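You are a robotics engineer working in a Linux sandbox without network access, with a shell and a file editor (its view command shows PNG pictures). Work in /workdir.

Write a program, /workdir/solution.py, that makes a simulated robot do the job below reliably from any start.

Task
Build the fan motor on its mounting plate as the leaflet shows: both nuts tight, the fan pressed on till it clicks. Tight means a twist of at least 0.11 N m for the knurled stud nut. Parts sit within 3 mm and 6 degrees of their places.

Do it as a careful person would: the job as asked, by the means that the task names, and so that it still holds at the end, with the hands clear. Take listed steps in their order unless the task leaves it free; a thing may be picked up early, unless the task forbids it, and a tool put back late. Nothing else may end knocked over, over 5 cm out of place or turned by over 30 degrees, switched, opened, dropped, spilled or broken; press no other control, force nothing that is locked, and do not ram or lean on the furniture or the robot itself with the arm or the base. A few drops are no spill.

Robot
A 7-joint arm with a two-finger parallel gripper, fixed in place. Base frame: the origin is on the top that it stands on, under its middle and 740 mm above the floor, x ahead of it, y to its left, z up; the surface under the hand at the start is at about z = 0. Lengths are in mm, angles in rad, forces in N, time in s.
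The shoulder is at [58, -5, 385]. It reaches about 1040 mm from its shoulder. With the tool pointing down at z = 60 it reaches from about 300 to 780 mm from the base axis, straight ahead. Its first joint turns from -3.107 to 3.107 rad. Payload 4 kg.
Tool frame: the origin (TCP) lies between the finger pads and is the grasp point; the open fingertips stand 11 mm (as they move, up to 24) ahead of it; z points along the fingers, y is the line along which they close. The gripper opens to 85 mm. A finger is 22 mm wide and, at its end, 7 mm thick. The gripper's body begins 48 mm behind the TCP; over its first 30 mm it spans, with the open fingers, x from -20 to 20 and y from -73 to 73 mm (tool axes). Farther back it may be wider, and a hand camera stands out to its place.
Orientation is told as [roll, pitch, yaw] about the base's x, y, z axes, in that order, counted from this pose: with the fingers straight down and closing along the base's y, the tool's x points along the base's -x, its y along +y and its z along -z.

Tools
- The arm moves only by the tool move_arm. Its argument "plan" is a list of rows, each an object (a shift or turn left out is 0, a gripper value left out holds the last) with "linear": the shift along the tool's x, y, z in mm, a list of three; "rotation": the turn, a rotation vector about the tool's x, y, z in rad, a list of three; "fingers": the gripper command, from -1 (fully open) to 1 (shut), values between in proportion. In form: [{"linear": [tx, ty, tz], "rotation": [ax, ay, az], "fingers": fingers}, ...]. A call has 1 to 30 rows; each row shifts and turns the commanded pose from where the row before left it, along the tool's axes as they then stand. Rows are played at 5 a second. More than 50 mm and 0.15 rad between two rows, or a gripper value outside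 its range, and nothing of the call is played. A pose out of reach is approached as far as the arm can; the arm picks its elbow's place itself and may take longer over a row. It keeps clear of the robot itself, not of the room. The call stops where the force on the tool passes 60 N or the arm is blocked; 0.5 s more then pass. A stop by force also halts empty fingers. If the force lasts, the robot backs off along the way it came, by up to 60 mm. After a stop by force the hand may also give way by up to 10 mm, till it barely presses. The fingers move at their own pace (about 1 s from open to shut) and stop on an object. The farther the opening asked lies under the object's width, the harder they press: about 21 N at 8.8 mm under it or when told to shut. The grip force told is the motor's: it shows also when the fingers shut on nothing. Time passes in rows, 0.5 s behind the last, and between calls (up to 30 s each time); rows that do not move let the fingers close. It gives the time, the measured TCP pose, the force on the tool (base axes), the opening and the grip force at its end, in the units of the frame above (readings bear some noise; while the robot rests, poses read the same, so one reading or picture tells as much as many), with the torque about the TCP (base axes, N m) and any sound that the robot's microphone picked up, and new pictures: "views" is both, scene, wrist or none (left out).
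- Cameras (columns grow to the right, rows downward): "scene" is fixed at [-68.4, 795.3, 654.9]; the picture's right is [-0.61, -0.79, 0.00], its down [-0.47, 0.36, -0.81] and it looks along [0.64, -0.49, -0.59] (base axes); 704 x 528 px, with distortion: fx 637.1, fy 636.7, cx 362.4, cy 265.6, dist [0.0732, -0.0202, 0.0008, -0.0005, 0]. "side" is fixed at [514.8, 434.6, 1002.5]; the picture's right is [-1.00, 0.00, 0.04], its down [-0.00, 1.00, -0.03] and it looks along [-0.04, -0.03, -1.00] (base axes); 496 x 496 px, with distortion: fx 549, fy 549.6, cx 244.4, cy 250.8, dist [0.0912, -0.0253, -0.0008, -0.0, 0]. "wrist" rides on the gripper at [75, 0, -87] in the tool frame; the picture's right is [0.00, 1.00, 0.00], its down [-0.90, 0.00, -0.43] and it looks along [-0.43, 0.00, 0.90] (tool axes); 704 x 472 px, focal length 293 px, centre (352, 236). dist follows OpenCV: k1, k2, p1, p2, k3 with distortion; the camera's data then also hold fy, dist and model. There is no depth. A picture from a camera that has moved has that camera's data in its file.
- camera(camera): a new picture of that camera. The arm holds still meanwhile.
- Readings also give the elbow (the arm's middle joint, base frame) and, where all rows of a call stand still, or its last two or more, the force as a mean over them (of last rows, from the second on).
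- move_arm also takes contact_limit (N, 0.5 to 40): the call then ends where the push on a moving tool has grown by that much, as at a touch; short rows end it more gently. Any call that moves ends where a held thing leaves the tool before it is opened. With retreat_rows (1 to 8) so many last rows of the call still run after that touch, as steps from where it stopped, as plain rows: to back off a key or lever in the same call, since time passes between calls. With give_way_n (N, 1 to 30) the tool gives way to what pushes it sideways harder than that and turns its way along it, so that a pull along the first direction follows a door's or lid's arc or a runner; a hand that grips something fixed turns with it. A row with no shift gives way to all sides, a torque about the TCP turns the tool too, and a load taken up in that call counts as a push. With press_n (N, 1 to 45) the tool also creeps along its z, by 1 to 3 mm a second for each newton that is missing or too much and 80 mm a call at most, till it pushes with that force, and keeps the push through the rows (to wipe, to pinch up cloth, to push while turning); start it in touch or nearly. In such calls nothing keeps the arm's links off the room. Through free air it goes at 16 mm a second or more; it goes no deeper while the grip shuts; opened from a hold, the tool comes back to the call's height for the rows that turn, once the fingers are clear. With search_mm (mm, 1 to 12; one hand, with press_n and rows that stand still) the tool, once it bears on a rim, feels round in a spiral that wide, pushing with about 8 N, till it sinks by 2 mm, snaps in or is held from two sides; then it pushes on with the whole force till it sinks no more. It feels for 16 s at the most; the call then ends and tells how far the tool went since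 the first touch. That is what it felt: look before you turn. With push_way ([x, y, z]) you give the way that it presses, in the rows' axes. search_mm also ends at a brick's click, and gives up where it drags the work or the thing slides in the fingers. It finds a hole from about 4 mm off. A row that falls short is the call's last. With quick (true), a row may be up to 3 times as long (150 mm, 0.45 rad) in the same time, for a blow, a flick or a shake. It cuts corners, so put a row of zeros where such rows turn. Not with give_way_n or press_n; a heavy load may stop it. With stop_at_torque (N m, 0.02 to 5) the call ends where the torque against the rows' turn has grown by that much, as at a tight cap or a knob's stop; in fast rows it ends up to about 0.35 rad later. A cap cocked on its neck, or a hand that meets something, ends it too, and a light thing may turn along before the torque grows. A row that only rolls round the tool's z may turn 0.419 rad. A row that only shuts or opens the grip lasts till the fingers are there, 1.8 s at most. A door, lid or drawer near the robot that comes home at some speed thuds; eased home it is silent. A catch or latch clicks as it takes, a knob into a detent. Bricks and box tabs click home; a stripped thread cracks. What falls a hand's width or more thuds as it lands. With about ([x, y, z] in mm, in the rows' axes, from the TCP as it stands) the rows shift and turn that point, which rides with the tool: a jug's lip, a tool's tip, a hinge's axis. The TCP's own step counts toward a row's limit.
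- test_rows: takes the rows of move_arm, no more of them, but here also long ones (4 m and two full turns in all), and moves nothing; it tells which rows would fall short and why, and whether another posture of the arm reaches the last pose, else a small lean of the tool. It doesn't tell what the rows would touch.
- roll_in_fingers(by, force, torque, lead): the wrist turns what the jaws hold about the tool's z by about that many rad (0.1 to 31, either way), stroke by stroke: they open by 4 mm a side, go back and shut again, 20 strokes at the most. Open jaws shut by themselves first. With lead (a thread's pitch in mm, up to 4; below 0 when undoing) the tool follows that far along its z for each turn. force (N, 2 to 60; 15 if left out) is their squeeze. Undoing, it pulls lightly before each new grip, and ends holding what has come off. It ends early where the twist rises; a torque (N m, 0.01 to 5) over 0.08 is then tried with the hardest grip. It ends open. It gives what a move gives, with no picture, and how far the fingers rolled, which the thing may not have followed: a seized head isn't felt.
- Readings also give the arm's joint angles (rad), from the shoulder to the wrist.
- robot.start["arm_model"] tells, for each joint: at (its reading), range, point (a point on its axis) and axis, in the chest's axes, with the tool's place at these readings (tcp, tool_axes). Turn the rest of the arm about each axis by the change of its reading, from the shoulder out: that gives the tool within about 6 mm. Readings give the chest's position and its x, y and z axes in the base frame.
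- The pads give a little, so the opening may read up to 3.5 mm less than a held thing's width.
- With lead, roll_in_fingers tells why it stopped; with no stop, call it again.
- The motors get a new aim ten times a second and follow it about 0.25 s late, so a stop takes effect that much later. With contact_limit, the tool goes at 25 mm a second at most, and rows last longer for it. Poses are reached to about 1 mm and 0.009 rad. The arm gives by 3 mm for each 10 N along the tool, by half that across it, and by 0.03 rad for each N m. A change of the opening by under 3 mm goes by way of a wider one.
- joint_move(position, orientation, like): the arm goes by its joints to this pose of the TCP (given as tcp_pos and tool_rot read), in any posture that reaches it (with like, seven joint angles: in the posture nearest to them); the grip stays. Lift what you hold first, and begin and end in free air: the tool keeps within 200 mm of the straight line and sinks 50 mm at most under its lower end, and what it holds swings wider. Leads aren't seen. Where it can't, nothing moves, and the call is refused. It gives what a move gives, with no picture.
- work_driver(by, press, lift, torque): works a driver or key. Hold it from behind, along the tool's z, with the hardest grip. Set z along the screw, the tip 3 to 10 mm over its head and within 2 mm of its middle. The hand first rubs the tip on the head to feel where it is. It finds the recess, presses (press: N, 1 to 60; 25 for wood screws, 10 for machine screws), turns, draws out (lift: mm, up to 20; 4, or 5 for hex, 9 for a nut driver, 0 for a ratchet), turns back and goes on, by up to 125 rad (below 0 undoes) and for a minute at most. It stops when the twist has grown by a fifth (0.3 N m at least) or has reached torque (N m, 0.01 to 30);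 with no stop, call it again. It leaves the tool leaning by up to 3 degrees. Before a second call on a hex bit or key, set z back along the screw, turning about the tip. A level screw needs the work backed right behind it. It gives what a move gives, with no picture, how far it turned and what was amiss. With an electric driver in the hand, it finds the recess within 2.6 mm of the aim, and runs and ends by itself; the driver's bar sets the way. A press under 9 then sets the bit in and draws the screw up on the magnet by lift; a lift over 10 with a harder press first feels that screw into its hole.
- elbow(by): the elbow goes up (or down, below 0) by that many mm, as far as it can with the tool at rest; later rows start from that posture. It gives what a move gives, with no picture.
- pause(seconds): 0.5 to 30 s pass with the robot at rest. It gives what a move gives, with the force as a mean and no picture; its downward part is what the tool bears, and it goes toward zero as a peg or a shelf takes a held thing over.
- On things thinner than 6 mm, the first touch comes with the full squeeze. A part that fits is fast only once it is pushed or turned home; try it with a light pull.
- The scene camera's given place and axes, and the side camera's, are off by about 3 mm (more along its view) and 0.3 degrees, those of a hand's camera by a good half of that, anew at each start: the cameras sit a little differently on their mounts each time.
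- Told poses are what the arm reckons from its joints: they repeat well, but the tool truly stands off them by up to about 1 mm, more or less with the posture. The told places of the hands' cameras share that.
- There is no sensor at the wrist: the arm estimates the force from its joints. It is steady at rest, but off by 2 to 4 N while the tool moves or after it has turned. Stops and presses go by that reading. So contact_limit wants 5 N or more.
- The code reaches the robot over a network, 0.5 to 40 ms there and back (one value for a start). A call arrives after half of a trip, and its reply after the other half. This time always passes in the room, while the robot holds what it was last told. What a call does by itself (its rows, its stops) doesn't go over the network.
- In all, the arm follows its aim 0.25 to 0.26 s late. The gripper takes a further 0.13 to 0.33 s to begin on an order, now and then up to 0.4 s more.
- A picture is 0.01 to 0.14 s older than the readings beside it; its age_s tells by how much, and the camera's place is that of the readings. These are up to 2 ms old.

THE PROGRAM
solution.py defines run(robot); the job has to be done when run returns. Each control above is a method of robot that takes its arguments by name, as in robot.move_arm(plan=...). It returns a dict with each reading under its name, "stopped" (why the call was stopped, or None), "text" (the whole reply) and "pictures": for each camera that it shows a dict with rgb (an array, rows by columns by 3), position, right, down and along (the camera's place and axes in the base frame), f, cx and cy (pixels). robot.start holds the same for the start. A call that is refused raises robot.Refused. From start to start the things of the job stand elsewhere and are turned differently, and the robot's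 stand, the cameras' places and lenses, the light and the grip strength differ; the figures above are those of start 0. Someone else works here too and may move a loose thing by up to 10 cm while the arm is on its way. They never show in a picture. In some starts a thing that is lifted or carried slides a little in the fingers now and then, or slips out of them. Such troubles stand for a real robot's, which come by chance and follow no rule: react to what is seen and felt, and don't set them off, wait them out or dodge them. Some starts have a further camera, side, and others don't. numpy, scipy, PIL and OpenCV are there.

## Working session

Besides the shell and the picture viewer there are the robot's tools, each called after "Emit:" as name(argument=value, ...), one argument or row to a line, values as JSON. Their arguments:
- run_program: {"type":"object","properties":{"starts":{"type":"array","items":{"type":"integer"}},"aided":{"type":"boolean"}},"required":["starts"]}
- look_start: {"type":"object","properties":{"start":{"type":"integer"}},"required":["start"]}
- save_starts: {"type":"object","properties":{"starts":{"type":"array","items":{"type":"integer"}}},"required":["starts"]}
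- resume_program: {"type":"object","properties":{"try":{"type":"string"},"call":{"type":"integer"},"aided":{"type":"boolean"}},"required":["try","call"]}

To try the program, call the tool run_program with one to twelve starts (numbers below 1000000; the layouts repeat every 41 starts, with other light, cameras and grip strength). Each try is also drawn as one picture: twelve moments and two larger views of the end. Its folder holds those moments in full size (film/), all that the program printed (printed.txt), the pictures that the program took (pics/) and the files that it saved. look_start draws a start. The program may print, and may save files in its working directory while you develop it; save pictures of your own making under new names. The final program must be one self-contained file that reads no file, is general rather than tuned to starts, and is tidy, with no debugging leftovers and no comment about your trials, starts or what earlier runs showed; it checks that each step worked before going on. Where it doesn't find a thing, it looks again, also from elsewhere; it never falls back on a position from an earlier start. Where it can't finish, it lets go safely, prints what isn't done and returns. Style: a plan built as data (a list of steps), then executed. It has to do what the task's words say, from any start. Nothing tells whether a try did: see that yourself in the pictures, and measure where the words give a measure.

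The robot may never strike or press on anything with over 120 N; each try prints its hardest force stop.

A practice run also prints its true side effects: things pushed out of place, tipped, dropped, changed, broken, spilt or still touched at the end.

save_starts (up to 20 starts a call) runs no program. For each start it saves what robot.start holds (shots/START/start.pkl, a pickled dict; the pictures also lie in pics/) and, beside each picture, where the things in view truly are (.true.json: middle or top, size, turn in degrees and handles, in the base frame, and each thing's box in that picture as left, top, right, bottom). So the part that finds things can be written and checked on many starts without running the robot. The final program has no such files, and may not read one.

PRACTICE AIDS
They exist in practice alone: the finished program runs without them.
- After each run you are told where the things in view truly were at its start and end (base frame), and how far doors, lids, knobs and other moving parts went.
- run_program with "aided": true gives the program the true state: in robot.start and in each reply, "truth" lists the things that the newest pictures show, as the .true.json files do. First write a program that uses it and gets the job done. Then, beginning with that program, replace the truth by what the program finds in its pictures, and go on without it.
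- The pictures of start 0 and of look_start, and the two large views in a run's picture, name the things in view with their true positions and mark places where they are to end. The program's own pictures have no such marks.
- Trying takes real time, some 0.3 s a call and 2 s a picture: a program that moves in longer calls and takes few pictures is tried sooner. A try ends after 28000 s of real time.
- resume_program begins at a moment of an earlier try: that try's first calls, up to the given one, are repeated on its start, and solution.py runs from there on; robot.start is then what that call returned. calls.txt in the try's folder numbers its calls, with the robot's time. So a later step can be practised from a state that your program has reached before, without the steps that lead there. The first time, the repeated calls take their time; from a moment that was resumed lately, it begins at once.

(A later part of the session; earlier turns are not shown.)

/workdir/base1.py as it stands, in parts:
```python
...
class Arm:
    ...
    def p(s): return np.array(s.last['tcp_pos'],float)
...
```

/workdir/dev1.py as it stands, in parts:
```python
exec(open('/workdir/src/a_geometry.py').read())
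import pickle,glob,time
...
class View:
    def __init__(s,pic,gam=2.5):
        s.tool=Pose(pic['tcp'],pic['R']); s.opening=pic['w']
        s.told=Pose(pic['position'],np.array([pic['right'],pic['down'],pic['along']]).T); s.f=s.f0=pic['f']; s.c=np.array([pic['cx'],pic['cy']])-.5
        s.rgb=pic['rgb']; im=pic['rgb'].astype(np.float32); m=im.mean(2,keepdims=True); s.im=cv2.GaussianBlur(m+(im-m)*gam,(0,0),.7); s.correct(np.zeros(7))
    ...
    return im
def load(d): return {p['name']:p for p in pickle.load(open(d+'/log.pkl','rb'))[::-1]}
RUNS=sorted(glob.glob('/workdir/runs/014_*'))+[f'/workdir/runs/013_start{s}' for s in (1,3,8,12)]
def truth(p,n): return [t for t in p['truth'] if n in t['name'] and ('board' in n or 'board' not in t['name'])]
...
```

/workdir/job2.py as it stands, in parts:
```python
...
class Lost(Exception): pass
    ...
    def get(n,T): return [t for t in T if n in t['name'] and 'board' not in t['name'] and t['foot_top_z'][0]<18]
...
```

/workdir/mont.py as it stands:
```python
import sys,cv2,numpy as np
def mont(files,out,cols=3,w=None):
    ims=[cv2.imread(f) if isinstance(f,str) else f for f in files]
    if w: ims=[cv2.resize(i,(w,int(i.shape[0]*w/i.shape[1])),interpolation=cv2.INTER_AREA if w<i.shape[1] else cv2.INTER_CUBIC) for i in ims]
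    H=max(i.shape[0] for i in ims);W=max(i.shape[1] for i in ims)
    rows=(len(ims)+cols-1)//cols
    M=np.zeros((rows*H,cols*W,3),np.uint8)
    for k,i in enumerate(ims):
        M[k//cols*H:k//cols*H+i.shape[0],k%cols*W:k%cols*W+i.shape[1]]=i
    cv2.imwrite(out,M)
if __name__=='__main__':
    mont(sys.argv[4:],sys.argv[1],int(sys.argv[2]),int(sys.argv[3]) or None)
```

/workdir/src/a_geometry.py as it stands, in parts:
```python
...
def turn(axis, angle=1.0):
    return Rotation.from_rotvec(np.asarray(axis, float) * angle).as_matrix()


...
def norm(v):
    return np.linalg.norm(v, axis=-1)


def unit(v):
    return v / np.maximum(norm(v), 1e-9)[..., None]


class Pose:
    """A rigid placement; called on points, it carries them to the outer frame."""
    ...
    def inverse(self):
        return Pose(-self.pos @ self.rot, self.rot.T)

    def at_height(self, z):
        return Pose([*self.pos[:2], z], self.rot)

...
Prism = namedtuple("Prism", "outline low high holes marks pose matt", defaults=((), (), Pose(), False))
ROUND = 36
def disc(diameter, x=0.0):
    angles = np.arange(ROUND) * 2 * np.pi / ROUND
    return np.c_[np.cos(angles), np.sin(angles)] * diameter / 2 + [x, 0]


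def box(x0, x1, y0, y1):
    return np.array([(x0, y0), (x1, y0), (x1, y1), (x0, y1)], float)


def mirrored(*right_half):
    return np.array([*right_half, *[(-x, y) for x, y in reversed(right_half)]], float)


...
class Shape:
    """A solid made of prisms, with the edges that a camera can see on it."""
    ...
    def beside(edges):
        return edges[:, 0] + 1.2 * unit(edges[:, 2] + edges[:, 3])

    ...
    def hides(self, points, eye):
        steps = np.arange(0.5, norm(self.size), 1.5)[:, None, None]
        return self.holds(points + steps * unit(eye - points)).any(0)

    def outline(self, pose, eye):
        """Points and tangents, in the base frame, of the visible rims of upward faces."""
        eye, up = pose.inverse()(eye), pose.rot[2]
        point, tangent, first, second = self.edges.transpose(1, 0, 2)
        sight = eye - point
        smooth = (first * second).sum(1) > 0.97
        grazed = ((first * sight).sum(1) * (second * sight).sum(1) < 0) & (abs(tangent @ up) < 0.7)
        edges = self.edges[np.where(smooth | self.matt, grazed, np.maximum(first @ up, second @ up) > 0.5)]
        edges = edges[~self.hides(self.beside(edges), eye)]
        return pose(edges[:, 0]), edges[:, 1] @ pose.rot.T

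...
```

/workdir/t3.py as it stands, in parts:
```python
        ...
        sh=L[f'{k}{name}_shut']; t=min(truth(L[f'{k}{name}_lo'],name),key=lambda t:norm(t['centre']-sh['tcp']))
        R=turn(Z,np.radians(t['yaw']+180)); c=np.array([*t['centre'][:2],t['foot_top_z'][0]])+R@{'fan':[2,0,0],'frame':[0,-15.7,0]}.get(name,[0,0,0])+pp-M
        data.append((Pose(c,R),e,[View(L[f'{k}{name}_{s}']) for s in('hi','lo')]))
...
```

View /workdir/v/a.png

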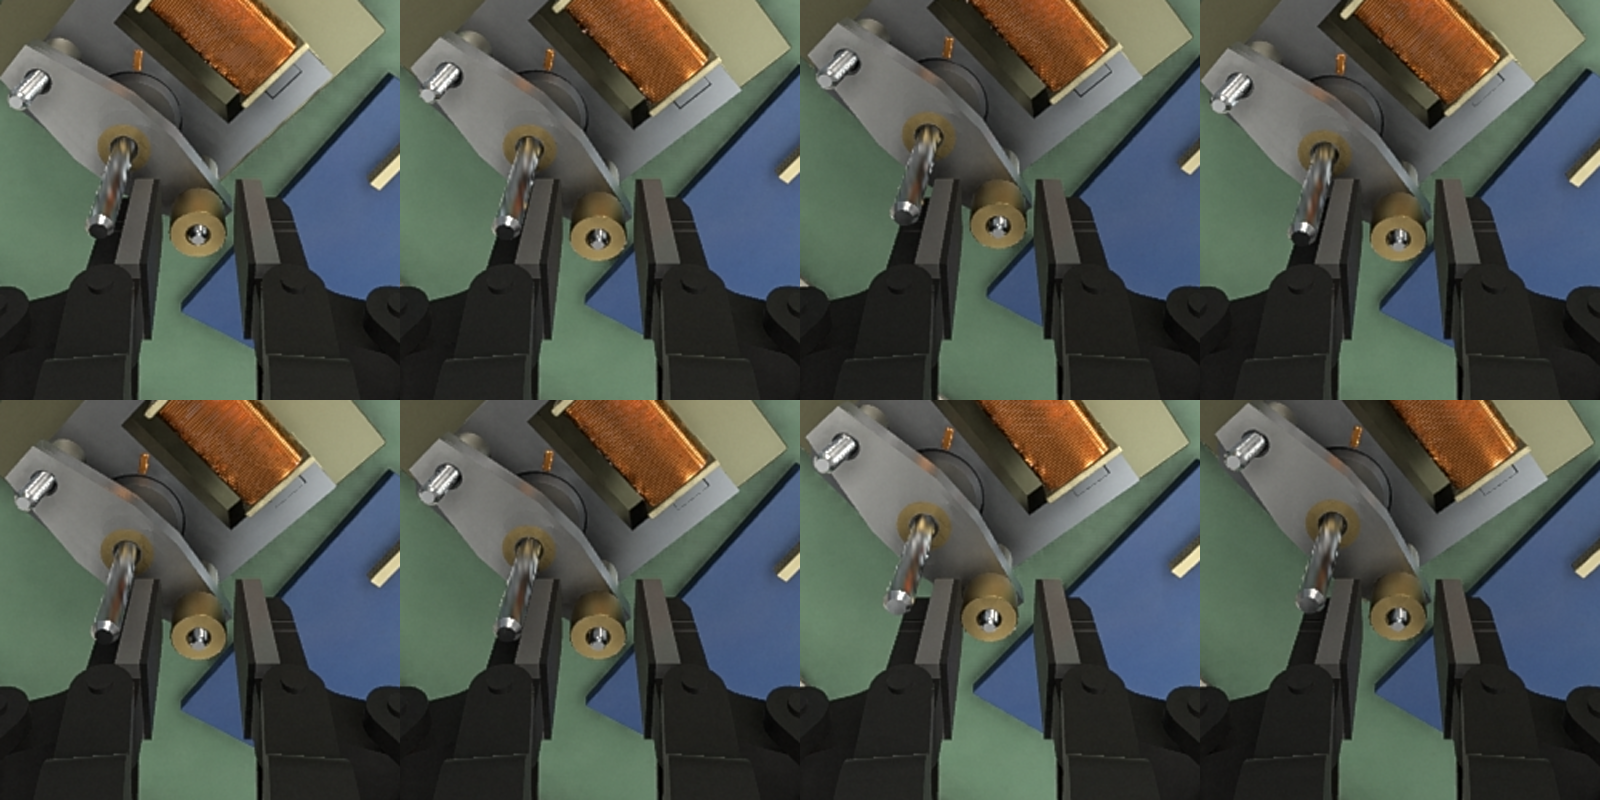

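```bash
cd /workdir
cat > src/b_parts.py <<'E'
# ---------------------------------------------------------------- the parts and the plan

STUD = 29
STUD_TOP = 104
SHAFT_TOP = 126
TABLE, BOARD, PLATE_TOP = 0, 8, 10
STUD_HOLES = [disc(6, -STUD), disc(6, STUD)]
BLADE = np.array([(8, -4.1), (34.2, -16), (40.1, -9.4), (42.2, 0), (40.1, 9.4), (34.2, 16), (8, 4.1)])
ON_SIDE = turn(Y, np.pi / 2)

# period: the turn after which the part looks the same (0 for a round one)
# stock: the height of its foot where it is laid out
# grip: how it is held upright; fallen: how it is held when it has tipped over
Part = namedtuple("Part", "name shape period stock grip fallen", defaults=(None, None))
# rot: how the part lies; the fingers then close along y, across this width, on this point of it
Grip = namedtuple("Grip", "width point rot", defaults=(np.eye(3),))

PLATE = Part("mounting plate", Shape(
    Prism(box(-61.8, 61.8, -47.9, 79.8), 0.8, PLATE_TOP, matt=True),
    Prism(box(30, 37, 30, 54), PLATE_TOP, 47.7),
    Prism(box(-37, -30, 30, 54), PLATE_TOP, 47.7),
    Prism(box(-16, 16, 32, 52), PLATE_TOP, 40.7),
    *(Prism(disc(14, x), PLATE_TOP, 26) for x in (-STUD, STUD)),
    *(Prism(disc(4.5, x), PLATE_TOP, STUD_TOP) for x in (-STUD, STUD)),
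), 2 * np.pi, TABLE)

BRACKET = Part("bearing bracket", Shape(
    Prism(mirrored((8, -12.3), (37.2, -6.2), (37.2, 6.2), (8, 12.3)), 0, 8, [*STUD_HOLES, disc(7)], [disc(14.8)]),
), np.pi, 15, Grip(24, (0, 0, 1.5)))

SPACER = Part("spacer", Shape(
    Prism(disc(12.8), 0, 14, [disc(6.2)]),
), 0, BOARD, Grip(13, (0, 0, 6.5)), Grip(13, (0, 0, 7), ON_SIDE))

FRAME = Part("frame", Shape(
    Prism(mirrored((31.1, -22.4), (36.2, -17.2), (36.2, 54.2), (24, 54.2), (24, 48.2), (28.2, 48.2),
                   (28.2, 35.8), (24, 35.8), (24, 20)), 0, 18, [*STUD_HOLES, disc(32)]),
), 2 * np.pi, BOARD, Grip(42, (0, -1.1, 7)))

COIL = Part("coil", Shape(
    Prism(box(20.1, 22.1, -13, 13), 0, 32),
    Prism(box(-22.1, -20.1, -13, 13), 0, 32),
    Prism(box(-28, 28, -5.9, 5.9), 7.2, 24.8),
    Prism(box(-20, 20, -11.6, 11.6), 4, 28),
), np.pi, BOARD, Grip(26, (0, 0, 22)), Grip(56, (0, 0, 16), turn(Z, np.pi / 2) @ turn(X, np.pi / 2)))

ROTOR = Part("rotor", Shape(
    Prism(disc(4.4), 0, 106),
    Prism(disc(12), 14.6, 58.4),
    Prism(disc(27.7), 24.6, 48.4),
), 0, 10, Grip(6, (0, 0, 66)), Grip(6, (0, 0, 80), ON_SIDE))

NUT = Part("nut", Shape(
    Prism(disc(15.5), 0, 12, [disc(6.2)]),
), 0, BOARD, Grip(16, (0, 0, 6.5)), Grip(16, (0, 0, 6), ON_SIDE))

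FAN = Part("fan", Shape(
    Prism(disc(16), 0, 26),
    *(Prism(BLADE, -0.6, 0.6, pose=Pose(6.2 * Z, turn(Z, 0.4 * np.pi * k + np.pi) @ turn(X, 0.315)))
      for k in range(5)),
), 0.4 * np.pi, BOARD, Grip(18, (0, 0, 19)))

# seat: the place of the part's foot on the plate; entries: the heights at which it meets a pin or a bore
Step = namedtuple("Step", "action what part seat entries", defaults=((),))

PLAN = [
    Step("mount", "the lower bracket", BRACKET, (0, 0, 26), [STUD_TOP]),
    Step("mount", "the first lower spacer", SPACER, (STUD, 0, 34), [STUD_TOP]),
    Step("mount", "the second lower spacer", SPACER, (-STUD, 0, 34), [STUD_TOP]),
    Step("mount", "the frame", FRAME, (0, 0, 48), [STUD_TOP]),
    Step("mount", "the coil", COIL, (0, 42, 41), [59]),
    Step("mount", "the rotor", ROTOR, (0, 0, 20), [42, 34]),
    Step("mount", "the first upper spacer", SPACER, (STUD, 0, 66), [STUD_TOP]),
    Step("mount", "the second upper spacer", SPACER, (-STUD, 0, 66), [STUD_TOP]),
    Step("mount", "the upper bracket", BRACKET, (0, 0, 80), [SHAFT_TOP, STUD_TOP]),
    Step("mount", "the first nut", NUT, (STUD, 0, 93), [STUD_TOP]),
    Step("tighten", "the first nut", NUT, (STUD, 0, 88)),
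    Step("mount", "the second nut", NUT, (-STUD, 0, 93), [STUD_TOP]),
    Step("tighten", "the second nut", NUT, (-STUD, 0, 88)),
    Step("mount", "the fan", FAN, (0, 0, 114), [SHAFT_TOP]),
    Step("press", "the fan", FAN, (0, 0, 114)),
]


E
cat > src/c_vision.py <<'E'
# ---------------------------------------------------------------- seeing

def fingertip(opening):
    """How far the fingertips stand ahead of the TCP."""
    return np.sqrt(57.5 ** 2 - (opening / 2 - 5.5) ** 2) - 33


class View:
    """A picture of the hand camera, with the pose that it was taken from."""

    def __init__(self, picture, tool, opening, mount_error):
        self.tool, self.opening = tool, opening
        axes = np.array([picture["right"], picture["down"], picture["along"]], float).T
        self.told = Pose(picture["position"], axes)
        self.correct(mount_error)
        self.focal = picture["f"]
        self.centre = np.array([picture["cx"], picture["cy"]]) - 0.5
        rgb = cv2.GaussianBlur(np.asarray(picture["rgb"], np.float32), (0, 0), 0.7)
        grey = rgb.mean(2, keepdims=True)
        self.image = grey + 2.5 * (rgb - grey)
        self.size = np.array(rgb.shape[1::-1])
        red, green, blue = cv2.GaussianBlur(rgb, (0, 0), 0.7).transpose(2, 0, 1)
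        self.board = (blue > 1.6 * red + 4) & (blue > 1.25 * green)
        self.ground = self.board | (green > 1.13 * red + 2) & (green > blue)

    def correct(self, mount_error):
        self.mount_error = mount_error
        self.camera = self.told @ Pose(mount_error[:3], turn(mount_error[3:]))

    def project(self, points):
        seen = self.camera.inverse()(points)
        return self.centre + self.focal * seen[..., :2] / np.maximum(seen[..., 2:], 1)

    def on_plane(self, pixels, z):
        flat = (np.asarray(pixels) - self.centre) / self.focal
        rays = flat @ self.camera.rot[:, :2].T + self.camera.rot[:, 2]
        return self.camera.pos + rays * (z - self.camera.pos[2]) / np.minimum(rays[..., 2:], -0.01)

    def shows(self, points):
        """Which points are in the picture and not behind the gripper."""
        pixels = self.project(points)
        shown = ((pixels > 4) & (pixels < self.size - 5)).all(-1)
        to_tool = self.tool.inverse()
        eye = to_tool(self.camera.pos)
        rays = to_tool(points) - eye
        for x in (13, 0, -13):
            share = (x - eye[0]) / np.minimum(rays[..., 0], -1e-6)
            y, z = eye[1] + share * rays[..., 1], eye[2] + share * rays[..., 2]
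            finger = (abs(y) > self.opening / 2 - 1) & (z < fingertip(self.opening) + 3)
            shown &= ~((share < 1) & (finger | (z < -35)))
        return shown

    def lookup(self, layer, points):
        column, row = np.clip(np.round(self.project(points)).astype(int), 0, self.size - 1).T
        return layer[row, column].T

    def edges(self, shape, pose, blockers=(), exact=True):
        """The shape's visible edge points, their pixels and the edges' normals in the picture."""
        points, tangents = shape.outline(pose, self.camera.pos, exact)
        if exact:
            keep = self.shows(points)
            for other, place in blockers:
                inside = place.inverse()
                keep &= ~other.hides(inside(points + Z), inside(self.camera.pos))
            points, tangents = points[keep], tangents[keep]
        pixels = self.project(points)
        return points, pixels, unit(self.project(points + 0.1 * tangents) - pixels)[:, ::-1] * [1, -1]

    def nearest_edges(self, pixels, normals, reach):
        """How far along each normal the picture has an edge, and how strong that is."""
        steps = np.arange(-reach - 1, reach + 1.01, 0.5)
        profile = 0
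        for side in (-1, 0, 1):
            at = np.float32((pixels + side * normals[:, ::-1] * [1, -1])[:, None] + steps[:, None] * normals[:, None])
            profile = profile + cv2.remap(self.image, at, None, cv2.INTER_CUBIC, borderMode=cv2.BORDER_REPLICATE) / 3
        slope, steps = norm(profile[:, 2:] - profile[:, :-2]), steps[2:-2]
        before, here, after = slope[:, :-2], slope[:, 1:-1], slope[:, 2:]
        strength = np.where((here >= before) & (here > after), here, 0)
        offset = steps + np.clip(0.25 * (before - after) / np.minimum(before - 2 * here + after, -1e-6), -0.5, 0.5)
        best = np.arange(len(pixels)), np.argmax(np.sqrt(strength) * np.exp(-(steps / reach) ** 2), 1)
        return offset[best], strength[best]

    def edge_directions(self):
        """For each pixel, twice its edge's direction as a complex number no longer than 1."""
        slope = (cv2.Sobel(self.image, -1, 1, 0) + 1j * cv2.Sobel(self.image, -1, 0, 1)) / 8
        return ((slope ** 2).sum(2) / ((abs(slope) ** 2).sum(2) + 100)).astype(np.complex64)


Match = namedtuple("Match", "score pose")


def fit(views, shape, pose, slack, blockers=(), reach=5, mount_slack=np.zeros(6)):
    """Moves a shape till its edges lie on the pictures' edges.

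    slack holds the uncertainty of its shift and turn, mount_slack that of the camera on the hand.
    The score is the share of its edges that the pictures bear out.
    """
    scale, change, score = np.r_[slack, mount_slack], np.zeros(12), 0
    mount_error = views[0].mount_error
    for reach in (reach, reach, 0.5 * reach + 1, 3, 2, 2):
        now = Pose(pose.pos + change[:3], turn(change[3:6]) @ pose.rot)
        rows = []
        for view in views:
            view.correct(mount_error + change[6:])
            points, pixels, normals = view.edges(shape, now, blockers)
            if len(points) >= 8:
                seen = view.camera.inverse()(points)
                local = view.focal / seen[:, 2:] * np.c_[normals, -(normals * seen[:, :2]).sum(1) / seen[:, 2]]
                pull = local @ view.camera.rot.T
                offset, strength = view.nearest_edges(pixels, normals, reach)
                rows.append(np.c_[offset, strength, pull, np.cross(points - now.pos, pull),
                                  -local, -np.cross(seen, local)])
        if not rows:
            return Match(0, pose)
        rows = np.concatenate(rows)
        offset, strength, slopes = rows[:, 0], rows[:, 1] ** 2, rows[:, 2:]
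        score = np.mean(strength / (strength + 36) * np.exp(-(offset / 0.8) ** 2))
        weighted = slopes.T * scale[:, None] * strength / (strength + 100) / (1 + (4 * offset / reach) ** 2)
        change = scale * np.linalg.solve(weighted @ (slopes * scale) + np.eye(12),
                                         weighted @ (offset + slopes @ change))
    return Match(score, Pose(pose.pos + change[:3], turn(change[3:6]) @ pose.rot))


def best(matches):
    return max(matches, key=lambda match: match.score)


def flat_slack(part, pose, shift=5, lift=0):
    """The uncertainty of a part that rests on something level."""
    return [shift, shift, lift, 0, 0, 0.02 * shift if part.period or pose.tilt > 1 else 0]


def resting(part, rot, floor):
    """The height of a part's origin when it lies on a floor, turned by rot."""
    return floor if rot[2, 2] > 0.9 else floor + 0.5 - (part.shape.points @ rot[2]).min()


def detect(view, part, floor, rot=np.eye(3), count=10, tile=48):
    """The best matches, all over a picture, of a part that rests on a floor."""
    shape, height = part.shape, resting(part, rot, floor)
    period = part.period if rot[2, 2] > 0.9 else 2 * np.pi
    extent = np.ptp(shape.edges[:, 0] @ rot.T, axis=0)
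    radius = norm(extent[:2]) / 2
    level = np.median(shape.outline(Pose(height * Z, rot), 1000 * Z)[0][:, 2])
    yaw_step = min(3.5 * (view.camera.pos[2] - level) / view.focal / radius, 0.25)
    rots = [turn(Z, yaw) @ rot for yaw in np.linspace(0, period, int(period / yaw_step) + 1, endpoint=False)]
    directions = view.edge_directions().ravel()
    shifts = np.mgrid[0:tile:2, 0:tile:2].reshape(2, -1).T - tile // 2

    def under(pixel, rot):
        return Pose(view.on_plane(pixel, level) - rot @ shape.middle, rot).at_height(height)

    found = []
    for column, row in np.mgrid[0:view.size[0]:tile, 0:int(0.7 * view.size[1]):tile].reshape(2, -1).T:
        if np.count_nonzero(~view.ground[row:row + tile, column:column + tile]) < 8:
            continue
        middle = np.array([column, row]) + tile // 2
        for trial in rots:
            _, pixels, normals = view.edges(shape, under(middle, trial), exact=False)
            some = slice(None, None, len(pixels) // 70 + 1)
            index = (np.round(pixels[some]).astype(int) @ [1, view.size[0]]) + (shifts @ [1, view.size[0]])[:, None]
            scores = (directions.take(index, mode="clip") @ (normals[some] @ [1, -1j]) ** 2).real / index.shape[1]
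            found.append((scores.max(), middle + shifts[scores.argmax()], trial))

    matches, tried = [], []
    for _, pixel, trial in sorted(found, key=lambda f: -f[0])[:30 * count]:
        pose = under(pixel, trial)
        around = np.c_[disc(2 * radius + 16), np.zeros(ROUND)] + view.on_plane(pixel, level)
        known = any(norm(pose.pos - p.pos) < 8 and norm(pose.rot[0] - p.rot[0]) < 0.4 for p in tried)
        if not known and len(tried) < count and view.lookup(view.ground, around).mean() > 0.3:
            tried.append(pose)
            matches.append(fit([view], shape, pose, flat_slack(part, pose), reach=4))
    distinct = []
    for match in sorted(matches, key=lambda m: -m.score):
        if all(norm(match.pose(shape.middle) - m.pose(shape.middle)) > 0.8 * extent[:2].min() for m in distinct):
            distinct.append(match)
    return distinct


E
python - <<'E'
s=open('src/a_geometry.py').read()
s=s.replace("def outline(self, pose, eye):","def outline(self, pose, eye, exact=True):")
s=s.replace("        edges = edges[~self.hides(self.beside(edges), eye)]\n","        if exact:\n            edges = edges[~self.hides(self.beside(edges), eye)]\n")
open('src/a_geometry.py','w').write(s)
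E
cat > dev.py <<'E'
import os; os.environ['OPENBLAS_NUM_THREADS']='1'
import pickle,glob,time,sys
for f in sorted(glob.glob('/workdir/src/[a-z]_*.py')): exec(compile(open(f).read(),f,'exec'))
from mont import mont
np.set_printoptions(precision=2,suppress=True,linewidth=200)
def load(d): return {p['name']:p for p in pickle.load(open(d+'/log.pkl','rb'))[::-1]}
RUNS=sorted(glob.glob('/workdir/runs/014_*'))+[f'/workdir/runs/013_start{s}' for s in (1,3,8,12)]
CAL=pickle.load(open('/workdir/cal.pkl','rb'))
def truth(p,n): return [t for t in p['truth'] if n in t['name'] and ('board' in n or 'board' not in t['name'])]
PARTS=dict(bracket=BRACKET,spacer=SPACER,frame=FRAME,coil=COIL,rotor=ROTOR,nut=NUT,fan=FAN,plate=PLATE)
def tpose(t,n):
    R=turn(Z,np.radians(t['yaw']+180)); return Pose(np.array([*t['centre'][:2],t['foot_top_z'][0]])+R@{'fan':[2,0,0],'frame':[0,-15.9,0],'plate':[0,-16,0]}.get(n,[0,0,0]),R)
def V(p,e=np.zeros(6)):
    v=View(p,Pose(p['tcp'],p['R']),p['w'],e[:6]); v.rgb=p['rgb']; return v
def draw(v,items,k=1,box=None):
    im=cv2.resize(np.ascontiguousarray(v.rgb[:,:,::-1]),None,fx=k,fy=k,interpolation=cv2.INTER_CUBIC)
    for it in items:
        for u in v.edges(*it)[1]: cv2.circle(im,tuple(np.int32(((u+.5)*k-.5)*8)),6,(0,0,255),-1,cv2.LINE_AA,3)
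    if box is not None:
        c=np.clip(v.project(box[0]),box[1],v.size-box[1]).astype(int); im=im[(c[1]-box[1])*k:(c[1]+box[1])*k,(c[0]-box[1])*k:(c[0]+box[1])*k]
    return im
E
cat > t4.py <<'E'
from dev import *
from multiprocessing import Pool
def one(d):
    L=load(d); M,pp,e=CAL[d]; out=[]
    rb='rotor board' if 'rotor board' in L else 'boardr'; cb='core board' if 'core board' in L else 'boardc'
    for vn,n in [('survey','plate'),(cb,'bracket'),(cb,'frame'),(cb,'coil'),(rb,'spacer'),(rb,'nut'),(rb,'rotor'),(rb,'fan')]:
        v=V(L[vn],e*(n!='plate')); t0=time.time(); ms=detect(v,PARTS[n],PARTS[n].stock); T=[tpose(t,n) for t in truth(L[vn],n)]
        good=[m.score for m in ms if any(norm(m.pose.pos-t.pos)<5 for t in T)]; bad=[m.score for m in ms if not any(norm(m.pose.pos-t.pos)<5 for t in T)]
        out.append(f"{n[:3]} {len(good)}/{len(T)} {min(good,default=0):.2f} {max(bad,default=0):.2f} {time.time()-t0:.0f}s")
    v=V(L['survey']); im=v.rgb[:,:,::-1].copy(); im[v.ground]=(0,90,0); im[v.board]=(255,0,0)
    return d[-7:]+' '+' | '.join(out),im[:300]
r=Pool(2).map(one,RUNS)
print('\n'.join(x[0] for x in r)); mont([x[1] for x in r],'v/a.png',3,600)
E
python t4.py
```

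```text
start10 pla 1/1 0.75 0.46 7s | bra 2/2 0.91 0.29 1s | fra 1/1 0.92 0.26 4s | coi 1/1 0.75 0.53 1s | spa 4/4 0.84 0.51 0s | nut 2/2 0.87 0.62 0s | rot 1/1 0.89 0.22 0s | fan 1/1 0.85 0.22 1s
start11 pla 1/1 0.74 0.46 6s | bra 2/2 0.81 0.34 1s | fra 1/1 0.92 0.34 3s | coi 1/1 0.67 0.42 1s | spa 4/4 0.70 0.44 0s | nut 2/2 0.79 0.47 0s | rot 1/1 0.82 0.34 0s | fan 1/1 0.82 0.29 1s
start13 pla 1/1 0.61 0.49 5s | bra 2/2 0.90 0.34 1s | fra 1/1 0.91 0.31 3s | coi 1/1 0.67 0.65 1s | spa 3/4 0.81 0.49 0s | nut 2/2 0.85 0.60 0s | rot 1/1 0.88 0.28 0s | fan 1/1 0.81 0.54 1s
start14 pla 1/1 0.70 0.35 9s | bra 2/2 0.93 0.31 2s | fra 1/1 0.93 0.30 3s | coi 1/1 0.73 0.54 1s | spa 4/4 0.77 0.35 0s | nut 1/2 0.95 0.54 0s | rot 1/1 0.88 0.25 0s | fan 1/1 0.86 0.23 1s
_start2 pla 1/1 0.71 0.44 4s | bra 2/2 0.68 0.37 1s | fra 1/1 0.93 0.31 3s | coi 1/1 0.72 0.64 1s | spa 4/4 0.63 0.35 0s | nut 1/2 0.73 0.52 0s | rot 1/1 0.74 0.30 0s | fan 1/1 0.86 0.28 1s
start29 pla 1/1 0.79 0.40 6s | bra 2/2 0.90 0.35 1s | fra 1/1 0.92 0.30 3s | coi 1/1 0.75 0.60 1s | spa 4/4 0.83 0.48 0s | nut 2/2 0.88 0.61 0s | rot 1/1 0.85 0.27 0s | fan 1/1 0.83 0.25 1s
start34 pla 1/1 0.82 0.44 7s | bra 2/2 0.96 0.29 1s | fra 1/1 0.94 0.30 3s | coi 1/1 0.71 0.52 1s | spa 4/4 0.92 0.52 0s | nut 2/2 0.97 0.61 0s | rot 1/1 0.85 0.26 0s | fan 1/1 0.79 0.23 1s
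_start4 pla 1/1 0.75 0.47 6s | bra 2/2 0.76 0.28 1s | fra 1/1 0.95 0.35 3s | coi 1/1 0.78 0.45 1s | spa 2/4 0.81 0.49 0s | nut 0/2 0.00 0.41 0s | rot 1/1 0.81 0.29 0s | fan 1/1 0.85 0.27 1s
_start5 pla 1/1 0.77 0.40 6s | bra 2/2 0.61 0.25 1s | fra 1/1 0.84 0.26 4s | coi 1/1 0.69 0.39 1s | spa 3/4 0.64 0.51 0s | nut 1/2 0.73 0.46 0s | rot 1/1 0.83 0.28 0s | fan 1/1 0.81 0.39 1s
_start6 pla 1/1 0.83 0.39 7s | bra 2/2 0.92 0.33 1s | fra 1/1 0.89 0.27 4s | coi 1/1 0.70 0.55 1s | spa 4/4 0.91 0.49 0s | nut 2/2 0.94 0.50 0s | rot 1/1 0.83 0.69 0s | fan 1/1 0.80 0.26 1s
_start7 pla 1/1 0.76 0.40 8s | bra 2/2 0.81 0.33 1s | fra 1/1 0.95 0.31 5s | coi 1/1 0.69 0.53 1s | spa 4/4 0.93 0.51 0s | nut 1/2 0.97 0.43 0s | rot 1/1 0.84 0.25 0s | fan 1/1 0.86 0.25 1s
_start9 pla 1/1 0.76 0.36 6s | bra 2/2 0.94 0.30 1s | fra 1/1 0.95 0.35 4s | coi 1/1 0.74 0.54 1s | spa 3/4 0.87 0.45 0s | nut 0/2 0.00 0.40 0s | rot 1/1 0.90 0.26 0s | fan 1/1 0.82 0.22 1s
_start1 pla 1/1 0.70 0.43 8s | bra 2/2 0.97 0.35 1s | fra 1/1 0.95 0.32 4s | coi 1/1 0.80 0.55 1s | spa 3/4 0.90 0.60 0s | nut 2/2 0.95 0.59 0s | rot 1/1 0.85 0.31 0s | fan 1/1 0.85 0.25 1s
_start3 pla 1/1 0.66 0.42 9s | bra 1/2 0.69 0.31 2s | fra 1/1 0.79 0.31 5s | coi 0/1 0.00 0.75 1s | spa 2/4 0.37 0.30 0s | nut 0/2 0.00 0.34 0s | rot 0/1 0.00 0.51 0s | fan 1/1 0.77 0.26 1s
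_start8 pla 1/1 0.81 0.34 8s | bra 2/2 0.82 0.29 1s | fra 1/1 0.83 0.31 3s | coi 1/1 0.75 0.60 1s | spa 3/4 0.72 0.48 0s | nut 2/2 0.79 0.47 0s | rot 1/1 0.85 0.37 0s | fan 1/1 0.83 0.26 1s
start12 pla 1/1 0.72 0.41 8s | bra 2/2 0.87 0.33 1s | fra 1/1 0.93 0.32 4s | coi 1/1 0.49 0.57 1s | spa 2/4 0.93 0.47 0s | nut 2/2 0.95 0.57 0s | rot 1/1 0.90 0.22 0s | fan 1/1 0.86 0.48 1s
```

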